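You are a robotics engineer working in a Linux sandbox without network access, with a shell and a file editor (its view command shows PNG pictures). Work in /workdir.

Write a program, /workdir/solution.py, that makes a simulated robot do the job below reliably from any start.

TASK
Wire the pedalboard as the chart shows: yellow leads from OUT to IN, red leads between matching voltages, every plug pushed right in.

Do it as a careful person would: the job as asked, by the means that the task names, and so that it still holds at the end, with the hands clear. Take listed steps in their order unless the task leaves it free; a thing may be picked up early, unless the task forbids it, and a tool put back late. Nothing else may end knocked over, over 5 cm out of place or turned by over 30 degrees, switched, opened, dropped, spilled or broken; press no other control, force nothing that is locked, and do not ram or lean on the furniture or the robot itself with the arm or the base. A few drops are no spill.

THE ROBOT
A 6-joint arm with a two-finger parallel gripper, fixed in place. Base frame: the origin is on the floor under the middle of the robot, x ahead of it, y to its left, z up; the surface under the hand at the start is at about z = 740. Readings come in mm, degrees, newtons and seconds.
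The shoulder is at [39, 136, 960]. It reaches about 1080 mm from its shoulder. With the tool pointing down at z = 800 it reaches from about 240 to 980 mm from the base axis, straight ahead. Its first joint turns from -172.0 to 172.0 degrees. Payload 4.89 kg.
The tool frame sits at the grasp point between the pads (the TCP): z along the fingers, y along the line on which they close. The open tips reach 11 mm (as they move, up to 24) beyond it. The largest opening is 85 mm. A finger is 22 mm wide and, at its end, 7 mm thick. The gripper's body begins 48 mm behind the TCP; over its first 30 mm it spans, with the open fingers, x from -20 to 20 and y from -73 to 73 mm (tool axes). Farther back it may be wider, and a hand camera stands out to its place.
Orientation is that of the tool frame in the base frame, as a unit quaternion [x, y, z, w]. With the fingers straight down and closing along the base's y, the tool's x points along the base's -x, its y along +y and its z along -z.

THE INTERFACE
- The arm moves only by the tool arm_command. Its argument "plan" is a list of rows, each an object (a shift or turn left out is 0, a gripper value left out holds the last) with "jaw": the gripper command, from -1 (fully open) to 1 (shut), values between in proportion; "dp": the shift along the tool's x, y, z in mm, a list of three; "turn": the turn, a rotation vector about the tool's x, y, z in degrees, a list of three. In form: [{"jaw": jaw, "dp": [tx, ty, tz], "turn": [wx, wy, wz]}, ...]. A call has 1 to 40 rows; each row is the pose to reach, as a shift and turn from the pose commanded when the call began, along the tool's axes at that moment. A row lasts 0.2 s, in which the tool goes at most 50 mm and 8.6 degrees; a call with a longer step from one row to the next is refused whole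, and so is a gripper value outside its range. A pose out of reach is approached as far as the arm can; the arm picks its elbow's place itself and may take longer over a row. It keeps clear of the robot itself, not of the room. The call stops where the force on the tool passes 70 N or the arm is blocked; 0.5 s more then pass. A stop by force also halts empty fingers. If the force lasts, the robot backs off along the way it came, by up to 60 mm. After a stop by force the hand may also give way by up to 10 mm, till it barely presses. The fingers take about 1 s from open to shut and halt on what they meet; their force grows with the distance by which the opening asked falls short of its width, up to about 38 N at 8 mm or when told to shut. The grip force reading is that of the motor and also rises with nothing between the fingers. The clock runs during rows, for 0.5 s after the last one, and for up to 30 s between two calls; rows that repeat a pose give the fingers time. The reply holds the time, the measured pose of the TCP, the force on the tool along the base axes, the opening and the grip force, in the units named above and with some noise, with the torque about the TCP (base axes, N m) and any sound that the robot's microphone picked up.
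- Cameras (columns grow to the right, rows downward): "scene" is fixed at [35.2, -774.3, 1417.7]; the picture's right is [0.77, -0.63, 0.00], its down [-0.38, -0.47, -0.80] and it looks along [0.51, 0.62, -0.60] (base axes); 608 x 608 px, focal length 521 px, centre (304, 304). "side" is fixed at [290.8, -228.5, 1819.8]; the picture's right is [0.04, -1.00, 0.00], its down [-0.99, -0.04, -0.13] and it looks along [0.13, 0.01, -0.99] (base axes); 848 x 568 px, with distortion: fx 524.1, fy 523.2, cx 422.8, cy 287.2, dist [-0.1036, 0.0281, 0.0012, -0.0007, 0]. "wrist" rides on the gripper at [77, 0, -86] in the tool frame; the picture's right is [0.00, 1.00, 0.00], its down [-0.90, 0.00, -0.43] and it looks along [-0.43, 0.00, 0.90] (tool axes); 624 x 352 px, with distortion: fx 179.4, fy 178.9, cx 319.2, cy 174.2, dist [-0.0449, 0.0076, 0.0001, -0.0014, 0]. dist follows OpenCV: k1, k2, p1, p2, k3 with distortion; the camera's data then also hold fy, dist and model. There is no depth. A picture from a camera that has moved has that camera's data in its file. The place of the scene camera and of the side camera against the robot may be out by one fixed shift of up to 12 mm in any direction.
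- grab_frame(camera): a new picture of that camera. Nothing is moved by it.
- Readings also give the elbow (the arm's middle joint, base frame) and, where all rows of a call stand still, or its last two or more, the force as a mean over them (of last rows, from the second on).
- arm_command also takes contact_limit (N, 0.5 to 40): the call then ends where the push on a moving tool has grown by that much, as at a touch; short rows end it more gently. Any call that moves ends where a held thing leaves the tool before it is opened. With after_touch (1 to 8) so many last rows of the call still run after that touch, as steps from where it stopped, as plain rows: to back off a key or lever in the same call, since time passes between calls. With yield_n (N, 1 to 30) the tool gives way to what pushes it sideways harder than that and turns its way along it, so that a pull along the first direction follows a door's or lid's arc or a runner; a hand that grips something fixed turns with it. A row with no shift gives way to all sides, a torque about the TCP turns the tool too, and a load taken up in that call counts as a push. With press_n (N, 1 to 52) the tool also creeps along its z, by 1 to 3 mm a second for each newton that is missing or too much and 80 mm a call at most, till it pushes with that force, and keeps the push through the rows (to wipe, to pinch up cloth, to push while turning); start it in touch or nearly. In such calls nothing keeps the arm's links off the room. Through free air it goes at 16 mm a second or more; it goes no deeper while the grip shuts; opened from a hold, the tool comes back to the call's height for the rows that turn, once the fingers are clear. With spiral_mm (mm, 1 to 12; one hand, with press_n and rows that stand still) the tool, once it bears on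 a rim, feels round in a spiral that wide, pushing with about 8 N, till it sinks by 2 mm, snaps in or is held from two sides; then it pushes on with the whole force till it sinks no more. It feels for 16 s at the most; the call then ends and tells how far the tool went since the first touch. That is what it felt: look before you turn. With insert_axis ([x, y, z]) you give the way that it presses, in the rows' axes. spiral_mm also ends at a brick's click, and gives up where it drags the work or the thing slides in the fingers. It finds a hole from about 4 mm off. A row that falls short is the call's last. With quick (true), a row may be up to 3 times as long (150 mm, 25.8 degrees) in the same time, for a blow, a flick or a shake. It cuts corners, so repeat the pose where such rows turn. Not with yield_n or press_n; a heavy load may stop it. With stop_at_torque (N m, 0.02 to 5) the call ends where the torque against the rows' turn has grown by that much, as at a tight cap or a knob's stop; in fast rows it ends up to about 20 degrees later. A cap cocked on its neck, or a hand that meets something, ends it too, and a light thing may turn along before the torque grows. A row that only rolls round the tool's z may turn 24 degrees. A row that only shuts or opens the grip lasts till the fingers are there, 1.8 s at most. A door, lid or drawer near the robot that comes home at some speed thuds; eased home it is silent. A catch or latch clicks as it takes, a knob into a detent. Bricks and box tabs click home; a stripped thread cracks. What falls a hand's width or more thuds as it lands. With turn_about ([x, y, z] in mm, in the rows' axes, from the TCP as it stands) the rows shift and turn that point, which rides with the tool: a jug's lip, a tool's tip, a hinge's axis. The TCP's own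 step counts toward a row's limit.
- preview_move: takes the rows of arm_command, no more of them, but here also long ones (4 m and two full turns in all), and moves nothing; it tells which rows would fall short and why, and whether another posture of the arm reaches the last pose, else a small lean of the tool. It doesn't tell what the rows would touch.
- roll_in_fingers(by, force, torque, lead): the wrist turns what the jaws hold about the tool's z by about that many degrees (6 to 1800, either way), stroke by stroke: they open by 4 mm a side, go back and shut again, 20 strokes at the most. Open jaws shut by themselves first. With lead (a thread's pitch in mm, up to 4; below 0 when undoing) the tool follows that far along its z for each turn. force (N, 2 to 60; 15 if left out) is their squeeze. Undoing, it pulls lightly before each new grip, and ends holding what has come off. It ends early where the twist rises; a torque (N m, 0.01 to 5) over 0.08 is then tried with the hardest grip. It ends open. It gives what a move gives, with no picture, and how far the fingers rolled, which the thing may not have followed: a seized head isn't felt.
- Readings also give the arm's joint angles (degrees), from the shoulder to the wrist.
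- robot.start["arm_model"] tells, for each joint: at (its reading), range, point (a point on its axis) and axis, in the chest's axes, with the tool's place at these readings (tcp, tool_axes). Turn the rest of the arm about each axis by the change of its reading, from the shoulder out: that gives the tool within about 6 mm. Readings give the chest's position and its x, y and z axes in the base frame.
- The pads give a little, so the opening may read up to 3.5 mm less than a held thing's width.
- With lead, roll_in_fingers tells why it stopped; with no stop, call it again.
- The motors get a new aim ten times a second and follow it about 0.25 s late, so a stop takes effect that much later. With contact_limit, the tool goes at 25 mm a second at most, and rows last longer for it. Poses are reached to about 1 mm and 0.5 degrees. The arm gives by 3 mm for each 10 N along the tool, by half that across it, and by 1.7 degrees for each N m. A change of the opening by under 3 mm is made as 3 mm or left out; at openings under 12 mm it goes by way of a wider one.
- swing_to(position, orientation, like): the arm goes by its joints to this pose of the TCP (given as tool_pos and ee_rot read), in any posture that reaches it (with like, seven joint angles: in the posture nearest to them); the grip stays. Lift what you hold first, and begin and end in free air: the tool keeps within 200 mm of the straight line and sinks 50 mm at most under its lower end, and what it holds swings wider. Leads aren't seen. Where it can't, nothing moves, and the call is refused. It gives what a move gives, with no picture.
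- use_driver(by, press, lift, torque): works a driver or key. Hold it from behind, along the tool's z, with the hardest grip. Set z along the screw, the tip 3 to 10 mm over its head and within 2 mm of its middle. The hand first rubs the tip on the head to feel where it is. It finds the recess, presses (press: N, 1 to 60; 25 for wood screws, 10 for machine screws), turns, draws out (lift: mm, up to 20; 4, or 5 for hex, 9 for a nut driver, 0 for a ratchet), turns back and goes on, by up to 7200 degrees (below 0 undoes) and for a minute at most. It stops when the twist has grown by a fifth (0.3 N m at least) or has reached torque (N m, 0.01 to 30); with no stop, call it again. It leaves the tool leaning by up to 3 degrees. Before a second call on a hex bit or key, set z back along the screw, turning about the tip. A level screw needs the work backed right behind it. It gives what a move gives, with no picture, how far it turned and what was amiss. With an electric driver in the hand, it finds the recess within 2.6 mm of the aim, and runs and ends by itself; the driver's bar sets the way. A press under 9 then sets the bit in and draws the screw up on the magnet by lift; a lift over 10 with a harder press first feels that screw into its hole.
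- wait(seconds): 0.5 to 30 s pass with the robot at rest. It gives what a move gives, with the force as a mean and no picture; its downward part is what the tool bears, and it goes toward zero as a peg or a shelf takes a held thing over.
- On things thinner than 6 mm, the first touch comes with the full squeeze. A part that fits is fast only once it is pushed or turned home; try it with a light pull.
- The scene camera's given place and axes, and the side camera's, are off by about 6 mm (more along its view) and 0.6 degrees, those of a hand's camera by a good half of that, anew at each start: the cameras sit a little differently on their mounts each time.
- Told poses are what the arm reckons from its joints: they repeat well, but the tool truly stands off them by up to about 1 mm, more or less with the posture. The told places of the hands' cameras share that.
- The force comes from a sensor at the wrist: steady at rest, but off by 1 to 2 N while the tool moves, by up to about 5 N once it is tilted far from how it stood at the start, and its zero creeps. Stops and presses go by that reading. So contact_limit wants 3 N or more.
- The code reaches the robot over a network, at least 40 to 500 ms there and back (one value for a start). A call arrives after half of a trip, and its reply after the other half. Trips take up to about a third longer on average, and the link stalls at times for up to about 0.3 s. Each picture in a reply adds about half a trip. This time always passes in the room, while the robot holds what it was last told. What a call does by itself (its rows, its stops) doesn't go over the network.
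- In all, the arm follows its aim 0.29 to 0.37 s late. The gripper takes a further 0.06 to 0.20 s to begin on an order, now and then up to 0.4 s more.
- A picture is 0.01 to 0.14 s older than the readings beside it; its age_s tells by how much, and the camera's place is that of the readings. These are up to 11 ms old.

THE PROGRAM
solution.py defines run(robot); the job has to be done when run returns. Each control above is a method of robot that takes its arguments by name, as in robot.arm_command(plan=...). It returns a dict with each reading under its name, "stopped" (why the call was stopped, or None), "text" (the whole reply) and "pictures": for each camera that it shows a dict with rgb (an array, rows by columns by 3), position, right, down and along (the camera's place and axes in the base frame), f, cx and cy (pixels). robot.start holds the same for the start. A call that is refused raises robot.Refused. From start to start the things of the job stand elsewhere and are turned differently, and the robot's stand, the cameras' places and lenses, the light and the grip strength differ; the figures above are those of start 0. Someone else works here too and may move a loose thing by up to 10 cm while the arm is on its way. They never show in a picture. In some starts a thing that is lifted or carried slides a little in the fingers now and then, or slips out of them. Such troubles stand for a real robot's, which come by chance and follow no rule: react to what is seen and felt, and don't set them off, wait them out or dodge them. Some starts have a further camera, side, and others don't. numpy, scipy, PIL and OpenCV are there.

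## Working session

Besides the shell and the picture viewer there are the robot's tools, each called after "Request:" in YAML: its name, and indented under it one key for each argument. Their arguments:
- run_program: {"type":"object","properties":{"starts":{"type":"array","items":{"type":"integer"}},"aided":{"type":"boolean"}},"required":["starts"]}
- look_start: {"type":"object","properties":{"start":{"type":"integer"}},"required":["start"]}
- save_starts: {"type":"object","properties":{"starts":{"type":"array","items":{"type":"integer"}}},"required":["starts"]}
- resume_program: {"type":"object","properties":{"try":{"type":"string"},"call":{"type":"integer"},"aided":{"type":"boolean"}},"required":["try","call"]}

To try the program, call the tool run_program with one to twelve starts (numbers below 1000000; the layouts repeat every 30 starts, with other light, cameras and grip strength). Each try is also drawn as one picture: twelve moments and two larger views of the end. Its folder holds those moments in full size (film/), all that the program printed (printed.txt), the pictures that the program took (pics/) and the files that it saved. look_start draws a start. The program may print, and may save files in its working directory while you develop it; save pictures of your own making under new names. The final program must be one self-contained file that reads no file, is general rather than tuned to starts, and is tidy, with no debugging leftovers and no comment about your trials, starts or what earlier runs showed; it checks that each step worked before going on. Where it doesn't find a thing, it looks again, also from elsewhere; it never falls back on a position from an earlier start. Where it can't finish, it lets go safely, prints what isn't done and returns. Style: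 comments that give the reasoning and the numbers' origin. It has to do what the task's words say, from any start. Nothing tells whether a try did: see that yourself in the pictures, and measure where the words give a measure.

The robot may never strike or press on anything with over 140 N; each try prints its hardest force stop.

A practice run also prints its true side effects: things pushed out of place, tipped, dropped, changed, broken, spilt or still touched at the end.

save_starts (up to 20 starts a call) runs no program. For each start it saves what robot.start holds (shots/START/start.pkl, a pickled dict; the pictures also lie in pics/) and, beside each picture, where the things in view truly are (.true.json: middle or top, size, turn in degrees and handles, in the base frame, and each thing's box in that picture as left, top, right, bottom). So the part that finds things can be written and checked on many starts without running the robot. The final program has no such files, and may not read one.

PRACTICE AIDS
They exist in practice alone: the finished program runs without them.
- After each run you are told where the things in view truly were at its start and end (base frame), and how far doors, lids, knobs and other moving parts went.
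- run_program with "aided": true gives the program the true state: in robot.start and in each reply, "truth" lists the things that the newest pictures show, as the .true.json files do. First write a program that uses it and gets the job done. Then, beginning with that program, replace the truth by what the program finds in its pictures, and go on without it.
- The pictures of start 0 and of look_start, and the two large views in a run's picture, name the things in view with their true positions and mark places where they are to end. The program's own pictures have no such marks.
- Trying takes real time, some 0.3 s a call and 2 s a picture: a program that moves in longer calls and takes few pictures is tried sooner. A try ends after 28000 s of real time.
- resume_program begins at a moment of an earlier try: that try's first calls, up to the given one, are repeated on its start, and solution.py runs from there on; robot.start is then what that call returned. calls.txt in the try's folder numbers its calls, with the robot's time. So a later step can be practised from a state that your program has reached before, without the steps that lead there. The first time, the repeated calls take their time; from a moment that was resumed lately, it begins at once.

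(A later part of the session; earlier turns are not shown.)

```bash
cd /workdir && ls && wc -l src/*.py
```

```text
__pycache__
boards.pkl
build.sh
cam.py
d_force.py
d_none.py
d_res.py
d_seat.py
d_survey.py
dl.py
ed.py
ks.py
leads.pkl
lg.py
lib0.py
m.py
m2.py
m3.py
m4.py
mkres.py
mont.py
o0.txt
o1.txt
pics
pre2.py
pre25.py
runs
shots
solution.py
src
src_v1
src_v2
src_v3
start0
t1.py
t10.py
t11.py
t2.py
t3.py
t4.py
t5.py
t6.py
t7.py
t8.py
t9.py
v
  108 src/00_head.py
  201 src/10_board.py
  308 src/20_plugs.py
  238 src/30_model.py
  232 src/35_plan.py
   99 src/40_arm.py
  645 src/50_job.py
   35 src/dev.py
 1866 total
```

```bash
cd /workdir && cat src/00_head.py src/30_model.py
```

```text
"""Wire the pedalboard: three yellow patch leads and four red power leads.

Lengths are in mm and angles in degrees. Board coordinates have their origin in the middle of the
pedals' row of sockets, u to the right along that row, v to the back and the third axis up.
"""
import itertools
from collections import namedtuple
from contextlib import suppress
from dataclasses import dataclass

import cv2
import numpy as np
from scipy.optimize import least_squares
from scipy.spatial.transform import Rotation

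UP = np.array([0.0, 0.0, 1.0])

# ---------------------------------------------------------------------------------------------
# The things. Sizes are measured in calibrated pictures of the hand camera.
# ---------------------------------------------------------------------------------------------
TABLE_Z = 740.0
BOARD_HEIGHT = 65.5             # table to the tops of the pedals and of the battery pack
PLATE_HEIGHT = 14.0             # the black plate under them
PEDALS = {'ECHO': -158.4, 'TREMOLO': -52.8, 'DRIVE': 52.8, 'FUZZ': 158.4}     # u of each middle
OUTLETS = {'18V': -90.0, '15V': -30.0, '12V': 30.0, '9V': 90.0}
OUTLET_V = 77.0
SOCKETS = {f'{pedal} {name}': (u + du, 0.0) for pedal, u in PEDALS.items()
           for name, du in (('OUT', -30.0), ('DC', 0.0), ('IN', 30.0))}
SOCKETS.update({name: (u, OUTLET_V) for name, u in OUTLETS.items()})

# What the chart shows, in the order of work. The patch leads come first, as the limp power leads
# would cover their jacks. The outlets are filled from the left, as the hand leans over those to
# the right. Of each power lead, the socket from which its free end reaches the table comes first.
PATCHES = [('ECHO IN', 'TREMOLO OUT'), ('TREMOLO IN', 'DRIVE OUT'), ('DRIVE IN', 'FUZZ OUT')]
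FEEDS = [('18V', 'DRIVE DC'), ('15V', 'TREMOLO DC'), ('ECHO DC', '12V'), ('9V', 'FUZZ DC')]

CHART_HALF_WIDTH, CHART_LENGTH, CHART_LEAN = 210.0, 297.0, 30.0      # an A3 card, leaning back

RGB = {'blue': (40, 85, 180), 'orange': (225, 120, 35), 'green': (60, 145, 55),
       'red': (190, 35, 35), 'grey': (175, 178, 182), 'black': (45, 45, 48),
       'wood': (190, 165, 120), 'white': (200, 198, 192)}
PEDAL_COLOURS = ('blue', 'orange', 'green', 'red')


@dataclass(frozen=True)
class Kind:
    """A kind of lead. Each plug is a metal pin, a coloured barrel and a black boot, in a line."""
    colour: str
    radius: float
    barrel: float
    pin: float
    boot: float
    cord: float
    hang: float     # how far below the TCP the other plug ends when one is held up


YELLOW = Kind('yellow', 7.0, 30.0, 30.0, 10.0, 185.0, 110.0)
RED = Kind('red', 6.0, 26.0, 10.0, 10.0, 290.0, 275.0)


def unit(v):
    v = np.asarray(v, float)
    return v / np.maximum(np.linalg.norm(v, axis=-1, keepdims=True), 1e-9)


def heading(azimuth):
    """The level direction at this angle from the base's x."""
    a = np.radians(azimuth)
    return np.stack([np.cos(a), np.sin(a), np.zeros_like(a)], -1)


def azimuth_of(v):
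    return np.degrees(np.arctan2(v[..., 1], v[..., 0]))


def wrap(angle):
    return (angle + 180.0) % 360.0 - 180.0


def axes(z, x):
    """The right-handed frame with this z, and its x as near as can be to the one given."""
    z = unit(z)
    x = unit(x - np.sum(x * z, -1, keepdims=True) * z)
    return np.stack([x, np.cross(z, x), z], -1)


def grid(*ranges):
    return np.array(list(itertools.product(*ranges)), float)


class Frame:
    """An upright frame (the board's or the chart's); facing is the azimuth of its v."""

    def __init__(self, origin, facing):
        self.origin, self.facing = np.array(origin, float), float(facing)
        self.u, self.v = heading(facing - 90.0), heading(facing)
        self.rot = np.stack([self.u, self.v, UP], 1)

    def to_base(self, points):
        return np.asarray(points, float) @ self.rot.T + self.origin

    def to_local(self, points):
        return (np.asarray(points, float) - self.origin) @ self.rot

    def socket(self, name):
        return self.to_base([*SOCKETS[name], 0.0])


# ---------------------------------------------------------------------------------------------
# The arm and the room as shapes, to plan with. Poses are (position, rotation matrix), also stacked.
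# ---------------------------------------------------------------------------------------------
# Link lengths, from the joint axes in robot.start['arm_model'].
SHOULDER = np.array([60.0, 0.0, 960.0])
UPPER_ARM, FOREARM, FOREARM_SIDE, WRIST_SIDE, WRIST_LINK, HAND = 425.0, 392.0, 7.0, 134.0, 100.0, 242.0

TIP = 24.0                      # the nearly shut fingers reach this far past the TCP
PAD = 11.0                      # half of a finger's width
OPEN = 85.0
CAMERA = np.array([77.0, 0.0, -86.0])
TOOL_DOWN = np.diag([1.0, -1.0, -1.0])


def hand_rotation(azimuth, pitch, tilt=0.0):
    """The camera on the side azimuth; the fingers swung from straight down toward it by pitch."""
    angles = np.stack(np.broadcast_arrays(azimuth, tilt, -np.asarray(pitch, float)), -1)
    return Rotation.from_euler('ZXY', angles, degrees=True).as_matrix() @ TOOL_DOWN


class Posture:
    """The arm's elbow-up posture for tool poses, and whether it can take them with room to spare."""

    def __init__(self, position, rot):
        z = rot[..., 2]
        self.wrist = position - HAND * z
        reach = self.wrist - SHOULDER
        radius = np.maximum(np.hypot(reach[..., 0], reach[..., 1]), WRIST_SIDE + 1)
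        self.pan = azimuth_of(reach) - np.degrees(np.arcsin(WRIST_SIDE / radius))
        out, side = heading(self.pan), heading(self.pan + 90.0)
        link = unit(np.cross(z, side))
        self.roll = np.degrees(np.arctan2(np.sum(np.cross(-link, rot[..., 0]) * z, -1),
                                          np.sum(-link * rot[..., 0], -1)))
        self.knuckle = self.wrist - WRIST_LINK * link
        self.forearm_end = self.knuckle - (WRIST_SIDE - FOREARM_SIDE) * side
        ahead, above = np.sum((self.knuckle - SHOULDER) * out, -1), self.knuckle[..., 2] - SHOULDER[2]
        self.span = span = np.hypot(ahead, above)
        cosine = (UPPER_ARM ** 2 + span ** 2 - FOREARM ** 2) / (2 * UPPER_ARM * span)
        rise = np.arctan2(above, ahead) + np.arccos(np.clip(cosine, -1, 1))
        self.elbow = (SHOULDER + FOREARM_SIDE * side
                      + UPPER_ARM * (np.cos(rise)[..., None] * out + np.sin(rise)[..., None] * UP))
        # Folded tighter than 185 mm the wrist meets the shoulder; 817 mm is the stretched arm.
        self.possible = ((span > 185) & (span < 800) & (ahead > 120) & (np.abs(self.roll) < 171)
                         & (np.abs(np.sum(z * side, -1)) < 0.94))

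    def balls(self):
        """Centres and radii of balls round the wrist's housings and the forearm."""
        forearm = self.elbow - self.forearm_end
        centres = [self.knuckle, (self.knuckle + self.forearm_end) / 2, (self.knuckle + self.wrist) / 2]
        centres += [self.forearm_end + share * forearm for share in (0.0, 0.2, 0.45)]
        return np.stack(centres, -2), np.array([62.0, 48.0, 48.0, 62.0, 45.0, 45.0])


def tip_reach(opening):
    """The fingers move on an arc: wide open they reach 11 mm past the TCP."""
    return TIP - 13.0 * (max(opening - 10.0, 0.0) / 75.0) ** 2


def hand_balls(opening):
    """Balls (x, y, z, radius) that make up the hand in the tool frame; the first 24 are the pads."""
    tip, gap = tip_reach(opening), opening / 2
    balls = [(x, s * (gap + 3.5), tip - back, 3.5)
             for s in (-1, 1) for x in (-7.5, 0, 7.5) for back in (3.5, 11, 19, 27)]
    for s in (-1, 1):
        for x in (-1, 1):
            balls += [(5 * x, s * (gap + 8), tip - 38, 8), (6 * x, s * (gap + 14), tip - 52, 13),
                      (7 * x, s * (0.3 * opening + 32), -45, 13),
                      (5 * x, s * (0.12 * opening + 47), -66, 15)]
        balls += [(0, 22 * s, -66, 20), (-47, 7 * s, -103, 19), (-47, 7 * s, -122, 19)]   # palm, box
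    balls += [(0, 0, z, 40) for z in (-105, -130, -160, -195)] + [(0, 0, -242, 50), (0, 0, -265, 48)]
    balls += [(82, 0, -97, 21), (64, 0, -117, 12), (48, 0, -134, 12)]                 # camera, stalk
    return np.array(balls, float)


def segment_distance(points, start, end):
    along = end - start
    share = np.clip((points - start) @ along / (along @ along + 1e-9), 0, 1)
    return np.linalg.norm(points - start - share[..., None] * along, axis=-1)


def box_distance(points, middle, half):
    out = np.abs(points - middle) - half
    return np.linalg.norm(np.maximum(out, 0), axis=-1) + np.minimum(out.max(-1), 0)


Clearance = namedtuple('Clearance', 'pads rest table cords')


class Room:
    """What the arm has to keep clear of."""

    def __init__(self, board, chart):
        self.board, self.chart = board, chart
        self.seated = {}        # socket name: the kind of plug that is home in it

    @property
    def table(self):
        return self.board.origin[2] - BOARD_HEIGHT

    def plug_in(self, name, kind):
        """A plug as it stands when it is home in this socket."""
        return Plug(kind, self.board.socket(name) + kind.barrel / 2 * UP, -UP)

    def board_distance(self, points):
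        local = self.board.to_local(points)
        distance = box_distance(local, (0, -3, PLATE_HEIGHT - BOARD_HEIGHT - 10), (214, 107, 10))
        distance = np.minimum(distance, box_distance(local, (0, 68, -30), (130, 25, 30)))
        # The pedals are alike and symmetric, so fold them all onto one half of one.
        local[..., 0] = np.abs(np.abs(np.abs(local[..., 0]) - 105.6) - 52.8)
        distance = np.minimum(distance, box_distance(local, (0, -42.5, -30), (44, 58, 30)))
        distance = np.minimum(distance, box_distance(local, (16, -49, 5), (3, 3, 5)) - 5.5)    # knob
        return np.minimum(distance, box_distance(local, (0, -90, 7), (1, 1, 7)) - 7.5)   # footswitch

    def chart_distance(self, points):
        """To the wedge that the chart fills, and to the wall, which is no nearer than its foot."""
        u, v, z = np.moveaxis(self.chart.to_local(points), -1, 0)
        lean = np.radians(CHART_LEAN)
        out = np.stack([np.abs(u) - CHART_HALF_WIDTH, z * np.sin(lean) - v * np.cos(lean),
                        z - CHART_LENGTH * np.cos(lean)], -1)
        wedge = np.linalg.norm(np.maximum(out, 0), axis=-1) + np.minimum(out.max(-1), 0)
        foot = self.chart.to_base([[s * CHART_HALF_WIDTH, 185.0, 0] for s in (-1, 1)])
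        return np.minimum(wedge - 8.0, foot[:, 0].max() - points[..., 0])     # 8: its pose's error

    def distance(self, points, loose=(), skip=()):
        """To the nearest hard thing above the table: with these loose plugs, without those sockets'."""
        distance = np.minimum(self.board_distance(points), self.chart_distance(points))
        for name, kind in self.seated.items():
            if name not in skip:
                foot = self.board.socket(name)
                distance = np.minimum(distance, segment_distance(
                    points, foot, foot + (kind.barrel + 3) * UP) - kind.radius)
        for plug in loose:
            distance = np.minimum(distance, segment_distance(points, plug.tip, plug.tail) - plug.kind.radius)
        return distance

    def cord_distance(self, points, skip=()):
        """To the cords of the plugs that are in. They give way, but shouldn't be caught."""
        distance = np.full(points.shape[:-1], 999.0)
        local = self.board.to_local(points)
        for pair in PATCHES:        # the stiff yellow ones stand as arches
            count = sum(name in self.seated for name in pair)
            if count and not set(pair) & set(skip):
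                middle = (SOCKETS[pair[0]][0] + SOCKETS[pair[1]][0]) / 2
                half = (26, 6, 45) if count == 2 else (34, 14, 55)
                distance = np.minimum(distance, box_distance(local, (middle, 0, 80), half))
        for name, kind in self.seated.items():      # the red ones bend over just above the boot
            if kind is RED and name not in skip:
                distance = np.minimum(distance, box_distance(local, (*SOCKETS[name], 46), (3, 3, 6)) - 5)
        return distance

    def tangle(self, points):
        """How deep the points are in the space where finished power leads may stand in loops."""
        depth = np.zeros(points.shape[:-1])
        for pair in FEEDS:
            if all(name in self.seated for name in pair):
                ends = [self.board.socket(name) + 70 * UP for name in pair]
                depth = np.maximum(depth, 90 - segment_distance(points, *ends))
        return depth

    def clearance(self, position, rot, opening, loose=(), skip=()):
        """How far the pads and the rest of the arm keep off hard things, how far the pads are over
        the table and the hand from the cords; all of it -99 where the arm can't take the pose."""
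        balls = hand_balls(opening)
        posture = Posture(position, rot)
        arm_centres, arm_radii = posture.balls()
        hand = position[..., None, :] + balls[:, :3] @ np.swapaxes(rot, -1, -2)
        centres, radii = np.concatenate([hand, arm_centres], -2), np.concatenate([balls[:, 3], arm_radii])
        gaps = self.distance(centres, loose, skip) - radii
        heights = centres[..., 2] - self.table - radii
        found = [gaps[..., :24], np.minimum(gaps, heights)[..., 24:], heights[..., :24],
                 self.cord_distance(centres, skip) - radii]
        return Clearance(*(np.where(posture.possible, part.min(-1), -99.0) for part in found))


def hand_angles(position, rot):
    """hand_rotation's angles, the azimuth in the turn that the last joint's stops allow."""
    azimuth, tilt, pitch = Rotation.from_matrix(rot @ TOOL_DOWN).as_euler('ZXY', degrees=True).T
    posture = Posture(position, rot)
    natural = posture.pan + 180.0 - posture.roll
    return np.stack([natural + wrap(azimuth - natural), -pitch, tilt], -1)


def interpolate(poses, step=45.0, turn=8.0):
    """Poses along straight legs through those given (the first left out), each a row's worth."""
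    positions, rots = [], []
    for (p0, r0), (p1, r1) in zip(poses, poses[1:]):
        a0, a1 = hand_angles(p0, r0), hand_angles(p1, r1)
        count = int(np.ceil(max(np.linalg.norm(p1 - p0) / step, np.linalg.norm(a1 - a0) / turn, 0.1)))
        while True:
            shares = np.arange(count + 1)[:, None] / count
            leg = hand_rotation(*(a0 + shares * (a1 - a0)).T)
            turns = Rotation.from_matrix(np.swapaxes(leg[:-1], 1, 2) @ leg[1:]).magnitude()
            if np.degrees(turns.max()) <= turn + 0.2:
                break
            count += 1
        positions.append((p0 + shares * (p1 - p0))[1:])
        rots.append(leg[1:])
    return np.concatenate(positions), np.concatenate(rots)


def viewpoint(target, distance, azimuth, pitch, tilt=0.0):
    """The pose from which the hand camera sees the target a little clear of the fingertips."""
    rot = hand_rotation(azimuth, pitch, tilt)
    sight = np.array([-np.sin(np.radians(12.0)), 0.0, np.cos(np.radians(12.0))])
    return target - rot @ (CAMERA + distance * sight), rot


def grasp_pose(plug, side, angle, depth):
    """The hand on a plug: its z at angle to the plug's axis, leaning out to side, camera outmost.

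    One corner of each pad passes the axis by depth (on the table that can be the radius at most).
    The other corner is the lowest part of the hand once the plug is upright, so it stays a few
    mm behind the barrel's face.
    """
    sine, cosine = np.sin(np.radians(angle)), np.cos(np.radians(angle))
    z, x = cosine * plug.axis - sine * side, sine * plug.axis + cosine * side
    spare = min(plug.kind.barrel - 23.0, 5.0)
    corner = plug.face - min(2 * PAD * sine + spare, plug.kind.barrel - 5.0) * plug.axis - depth * side
    return corner - TIP * z + PAD * x, axes(z, x)


def upright_pose(held, face, azimuth):
    """The pose that holds a plug pin down with its face at a point, the hand leaning to azimuth."""
    rot = hand_rotation(azimuth, -np.degrees(np.arctan2(held.axis[0], held.axis[2])))
    return face - rot @ held.face, rot


def lying_pose(held, middle, azimuth):
    """The pose that lays a plug flat with its middle at a point, its pin toward azimuth."""
    angle = np.degrees(np.arctan2(held.axis[0], held.axis[2]))
    rot = hand_rotation(azimuth + 180.0 * (angle < 0), np.copysign(90.0, angle) - angle)
    return middle - rot @ held.middle, rot


def shifted(pose, by):
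    return pose[0] + by, pose[1]
```

```bash
cd /workdir && cat src/35_plan.py
```

```text
# ---------------------------------------------------------------------------------------------
# Planning: routes, viewpoints, grasps, and where to lay things.
# ---------------------------------------------------------------------------------------------
GRASP_ANGLES = (36.0, 42.0, 48.0, 55.0)     # steeper suits the table, flatter suits the sockets
FETCH_ANGLES = (55.0, 72.0, 90.0)           # from either end, for a plug that is only to be moved
APPROACH = 45.0                             # the last, straight part of the way to a plug

Grasp = namedtuple('Grasp', 'score pose approach direct')
Load = namedtuple('Load', 'plug anchor hang', defaults=(None, 0.0))


def work_opening(kind):
    """6 mm to spare on each side of a barrel."""
    return 2 * kind.radius + 12.0


def route_slack(room, positions, rots, opening, load, skip):
    """How much room there is at each pose of a route, for the arm and for what it carries.

    The table counts as higher by the leads on it, and cords count less than hard things.
    """
    free = room.clearance(positions, rots, opening, skip=skip)
    slack = [free.pads + 2, free.rest - 2, np.maximum(free.table - 12, np.minimum(free.table, 2)),
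             np.maximum(free.cords, 0.3 * free.cords) + 6]
    if load:
        tip, tail = positions + rots @ load.plug.tip, positions + rots @ load.plug.tail
        slack += [room.distance(tip, skip=skip), tip[:, 2] - room.table, room.cord_distance(tip, skip) + 6]
        if load.anchor is not None:
            slack.append(load.plug.kind.cord - 10 - np.linalg.norm(tail - load.anchor, axis=1))
        if load.hang:
            below = positions[:, None] - np.linspace(0.5, 1.0, 4)[:, None] * load.hang * UP
            gaps = np.minimum(room.distance(below), room.cord_distance(below))
            slack.append(np.maximum(np.minimum(gaps, below[..., 2] - room.table).min(1) - 8, 0))
    return np.min(slack, 0)


def route_cost(room, corners, opening, load=None, skip=()):
    """Infinite if the route through these poses is tighter on the way than at its ends."""
    positions, rots = interpolate([corners[0], *corners], 15.0, 4.0)
    slack = route_slack(room, positions, rots, opening, load, skip)
    if slack[3:].min(initial=9.0) < np.clip(min(slack[0], slack[-1]), -8.0, 2.0) - 2.0:
        return np.inf
    # The arm cuts corners at speed, so 20 mm of room is worth a detour.
    return (len(slack) + 2 * len(corners) + 0.03 * np.sum(np.maximum(20 - slack, 0) ** 2)
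            + 0.1 * room.tangle(positions + TIP * rots[..., 2]).sum())


def cheapest(room, routes, opening, load=None, skip=()):
    """The best of some routes, without its first pose; None if none of them is free."""
    costs = [route_cost(room, corners, opening, load, skip) for corners in routes]
    return routes[np.argmin(costs)][1:] if np.isfinite(min(costs)) else None


def turning_along(points, first, last, rest=None, share=0.0):
    """Poses along a chain of points, the hand's angles going from first to last. If rest is given
    (azimuths at both ends, pitch), they pass through that, which takes this share of the way."""
    lengths = np.cumsum([0.0, *np.linalg.norm(np.diff(points, axis=0), axis=1) + 1e-3])
    knots, angles = [0.0, 1.0], [first, last]
    if rest:
        knots, angles = [0.0, share, 1 - share, 1.0], [first, (rest[0], rest[2], 0), (rest[1], rest[2], 0), last]
    stops = np.union1d(lengths / lengths[-1], knots)
    positions = np.stack([np.interp(stops, lengths / lengths[-1], column) for column in np.transpose(points)], 1)
    return list(zip(positions, hand_rotation(*(np.interp(stops, knots, column) for column in np.transpose(angles)))))


def plan_route(room, start, goal, opening, load=None, skip=(), via=()):
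    """The corners of the cheapest of some up-across-down routes, or None if none of them is free.

    Near the robot the arm reaches best with the fingers straight down, and far from it with the
    hand leaning toward it, so some routes pass through these postures.
    """
    first, last = hand_angles(*start), hand_angles(*goal)
    heights = [(z, z) for z in room.board.origin[2] + np.array([-99, 50, 110, 170, 230, 300])]
    heights += [(start[0][2] + a, goal[0][2] + b) for a, b in ((40, 40), (100, 0), (0, 100), (40, 150))]
    heights = {(max(low, start[0][2]), max(high, goal[0][2])) for low, high in heights}
    turns = [(None, 0.0), *itertools.product([(first[0], last[0], 0.0), (180.0, 180.0, -35.0)], (0.01, 0.35))]
    routes = []
    for (low, high), turn in itertools.product(sorted(heights), turns):
        corners = turning_along([(*start[0][:2], low), *via, (*goal[0][:2], high)], first, last, *turn)
        routes.append([start, *corners[int(low == start[0][2]):len(corners) - int(high == goal[0][2])], goal])
    return cheapest(room, routes, opening, load, skip)


def plan_carry(room, start, goal, load):
    """The route for a power lead's second plug: up over the first, round, and down from behind.

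    A slack cord beside a leaning hand catches on the fingers' knuckles. So the hand stays upright,
    with the cord hanging below it, until the cord's other end is at its back.
    """
    first, last = hand_angles(*start), hand_angles(*goal)
    u, v, _ = room.board.to_local([load.anchor, goal[0]]).T
    routes = []
    for height, pitch in itertools.product((255.0, 220.0, 185.0), (10.0, 0.0, -12.0)):
        apex = room.board.to_base([u[0], v[0], height])
        behind = room.board.to_base([u.mean(), v.max() + 20, 175.0])
        routes.append([start, (apex, hand_rotation(first[0], pitch)), (apex, hand_rotation(last[0], pitch)),
                       (behind, hand_rotation(last[0], min(pitch, last[1] / 2))), shifted(goal, 100 * UP), goal])
    return next((corners[1:] for corners in routes if np.isfinite(route_cost(room, corners, 12.0, load))), None)


def plan_view(room, target, distance, opening, now, wish):
    """The free pose with a clear sight of the target that scores most, by wish(sights) less the
    hand's turn to get there; None if there is none."""
    angles = grid(np.arange(0, 360, 15), np.arange(-45, 46, 15))
    poses = viewpoint(target, distance, *angles.T)
    sights = unit(target - poses[0] - poses[1] @ CAMERA)
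    slack = route_slack(room, *poses, opening, None, ())
    line = target - sights[:, None] * np.linspace(18, distance, 16)[:, None]
    turns = np.abs(hand_angles(*poses) - hand_angles(*now)).sum(1)
    score = (wish(sights) - turns / 600 - 0.03 * np.maximum(25 - slack, 0) - 0.03 * room.tangle(poses[0])
             - 0.15 * np.maximum(8 - room.distance(line).min(1), 0))
    best = np.argmax(np.where(slack > 8, score, -np.inf))
    return (poses[0][best], poses[1][best]) if slack[best] > 8 else None


def plan_lean(room, held, name, wish, spread=75, skip=()):
    """A score (-99 if it can't be done), and the azimuth near wish to which the hand can lean
    while it plugs in here."""
    leans = wish + np.arange(-spread, spread + 1, 7.5)
    faces = room.board.socket(name) + np.array([0.0, 20.0, 45.0])[:, None, None] * UP
    positions, rots = upright_pose(held, faces, leans)
    free = room.clearance(positions, np.broadcast_to(rots, (3, *rots.shape)), 2 * held.kind.radius + 8,
                          skip=(name, *skip))
    slack = np.min([free.pads + 4, free.rest, np.maximum(free.cords, 0.3 * free.cords) + 8], (0, 1))
    stretch = np.maximum(heading(leans)[:, 0], 0)       # leaning away from the robot
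    score = np.where(slack > 3, np.minimum(slack, 10) - 0.03 * np.abs(wrap(leans - wish)) - 6 * stretch, -99.0)
    return score.max(), leans[np.argmax(score)]


def plan_grasp(room, plug, loose, views, wish=None, skip=()):
    """The best direct grasp (one to plug in from), else the best of any kind; None if there is none."""
    reversed_plug = Plug(plug.kind, plug.middle, -plug.axis)
    for direct, ends, angles in ((True, [plug], GRASP_ANGLES), (False, [plug, reversed_plug], FETCH_ANGLES)):
        depths = (10.0, plug.kind.radius - 0.7, plug.kind.radius - 2.0)
        grasps = [Grasp(*best_side(room, *choice, loose, views, wish, skip), direct)
                  for choice in itertools.product(ends, angles, depths)]
        best = max(grasps, key=lambda grasp: grasp.score)
        if np.isfinite(best.score):
            return best
    return None


def best_side(room, plug, angle, depth, loose, views, wish, skip):
    """Score, pose and approach of the best way round a plug to take it, the hand near the azimuth wish."""
    kind = plug.kind
    up, aside = axes(plug.axis, UP + 1e-3 * room.board.v).T[:2]
    turns = np.radians([0.0] if plug.middle[2] < room.table + 20 else np.arange(0.0, 360.0, 15.0))
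    sides = np.cos(turns)[:, None] * up + np.sin(turns)[:, None] * aside
    positions, rots = grasp_pose(plug, sides, angle, depth)
    approaches = APPROACH * unit(sides + UP)
    way = positions + np.array([0.0, 0.3, 0.65, 1.0])[:, None, None] * approaches
    free = room.clearance(way, np.broadcast_to(rots, (4, *rots.shape)), work_opening(kind), loose, skip)
    free = Clearance(*np.min(free, 1))
    score = (1.5 * np.minimum(free.pads, 4) + 0.8 * np.minimum(free.rest, 12) + 0.3 * np.minimum(free.cords, 0)
             + 1.2 * min(depth, kind.radius) + 0.3 * depth - 0.15 * angle)
    if wish is not None:
        score -= 0.06 * np.abs(wrap(azimuth_of(rots[..., 0]) - wish))
    # Cords that lie where the pads come down would be pinched along.
    landing = grid((-PAD, -PAD / 2), (-1, 1), (TIP - 6, TIP)) * (1, work_opening(kind) / 2, 1)
    landing = positions[:, None] + landing @ np.swapaxes(rots, 1, 2)
    score -= 8 * (clutter(views, landing) * (landing[..., 2] < room.table + 12)).max(1)
    score = np.where((free.pads > -1.0) & (free.rest > 2) & (free.table > 0) & (free.cords > -20)
                     & (rots[:, 2, 2] < -0.25), score, -np.inf)
    index = np.argmax(score)
    return score[index], (positions[index], rots[index]), approaches[index]


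def ease_of_taking(room, plug, loose, spread):
    """How well a plug that is to be laid like this can be taken, should its cord turn it by spread."""
    grasps = [plan_grasp(room, Plug(plug.kind, plug.middle - 15 * plug.axis, heading(azimuth_of(plug.axis) + turn)),
                         loose, []) for turn in (-spread, 0, spread)]
    return np.mean([grasp.score if grasp and grasp.direct else -10.0 for grasp in grasps])


def plan_put_down(room, held, now, loose, views):
    """Poses that lay a whole lead on a bare part of the table, its cord trailing; None if there is none."""
    kind, places = held.kind, []
    trail = kind.cord / 2 + 30
    area = box_points((-trail, -60, -kind.radius), (60, 60, -kind.radius), 6)
    for u, v, turn in grid((-440, -380, -320, -260, 260, 320, 380, 440), np.arange(-180, 181, 45), range(0, 360, 30)):
        plug = Plug(kind, room.board.to_base([u, v, kind.radius - BOARD_HEIGHT]), heading(room.board.facing + turn))
        spot = plug.middle + area @ axes(UP, plug.axis).T
        if room.distance(spot[::7]).min() > 5:
            places.append((150 * bare(views, spot).mean() - np.linalg.norm(plug.middle - now) / 40, plug))
    ways = []
    for score, plug in sorted(places, key=lambda place: -place[0]):
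        down = lying_pose(held, plug.middle + 1.5 * UP, azimuth_of(plug.axis))
        way = [shifted(down, kind.hang * UP - 0.6 * trail * plug.axis), shifted(down, 25 * UP - 15 * plug.axis), down]
        if route_slack(room, *interpolate([way[0], *way], 15.0), work_opening(kind), None, ()).min() > 0:
            ways.append((score + 2 * ease_of_taking(room, plug, loose, 35), way))
        if len(ways) == 30:
            break
    return max(ways, key=lambda way: way[0])[1] if ways else None


def plan_laying(room, name, loose, views, held=None):
    """Where a power lead's free end can lie while the other is in this socket, and be picked up.

    Dragged behind the plug that is held, it comes to lie 240 mm away, pointing away. The cord
    has to leave the hand at its back, so the hand must be able to lean the other way.
    """
    socket, best = room.board.socket(name), None
    for away in heading(room.board.facing + np.arange(0.0, 360.0, 7.5)):
        plug = Plug(RED, np.append((socket + 240 * away)[:2], room.table + RED.radius), away)
        spot = plug.middle + box_points((-40, -20, 0), (70, 20, 0), 4) @ axes(UP, away).T
        cord = socket + np.linspace(15, 150, 20)[:, None] * away + 35 * UP
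        # Nearer the robot than the pedals, the table may end.
        if (room.board.to_local(spot)[:, 1].min() < -110 or room.distance(spot).min() < 5
                or min(room.distance(cord).min(), room.cord_distance(cord).min()) < 6):
            continue
        room_to_lean = plan_lean(room, held, name, azimuth_of(-away), 60)[0] if held else 0.0
        score = ease_of_taking(room, plug, loose, 15) - 60 * clutter(views, spot).mean() + 0.5 * room_to_lean
        if room_to_lean > -50 and (best is None or score > best[0]):
            best = score, plug


def plan_drag(room, held, laid, hover):
    """Poses that lower a hanging plug to the table beyond laid, tip it over and drag it there."""
    touch = laid.tip + 25 * laid.axis
    tipped, end = touch + (RED.hang - 40) * UP - 15 * laid.axis, hover[0] + 12 * UP
    points = [touch + (RED.hang + 20) * UP, tipped, 0.3 * tipped + 0.7 * end, end]
    last, ways = hand_angles(*hover), []
    for share, pitch in itertools.product((0.0, 0.5, 1.0), (last[1], 0.0)):
        first = (last[0] + share * (180.0 - last[0]), pitch, 0.0)
        way = [*turning_along(points[:3], first, last), (points[3], hover[1]), hover]
        slack = route_slack(room, *interpolate([way[0], *way], 15.0, 4.0), 12.0, Load(held), ())
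        if slack.min() > 1:
            ways.append((share + np.mean(np.maximum(20 - slack, 0)), len(ways), way))
    return min(ways)[2] if ways else None
```

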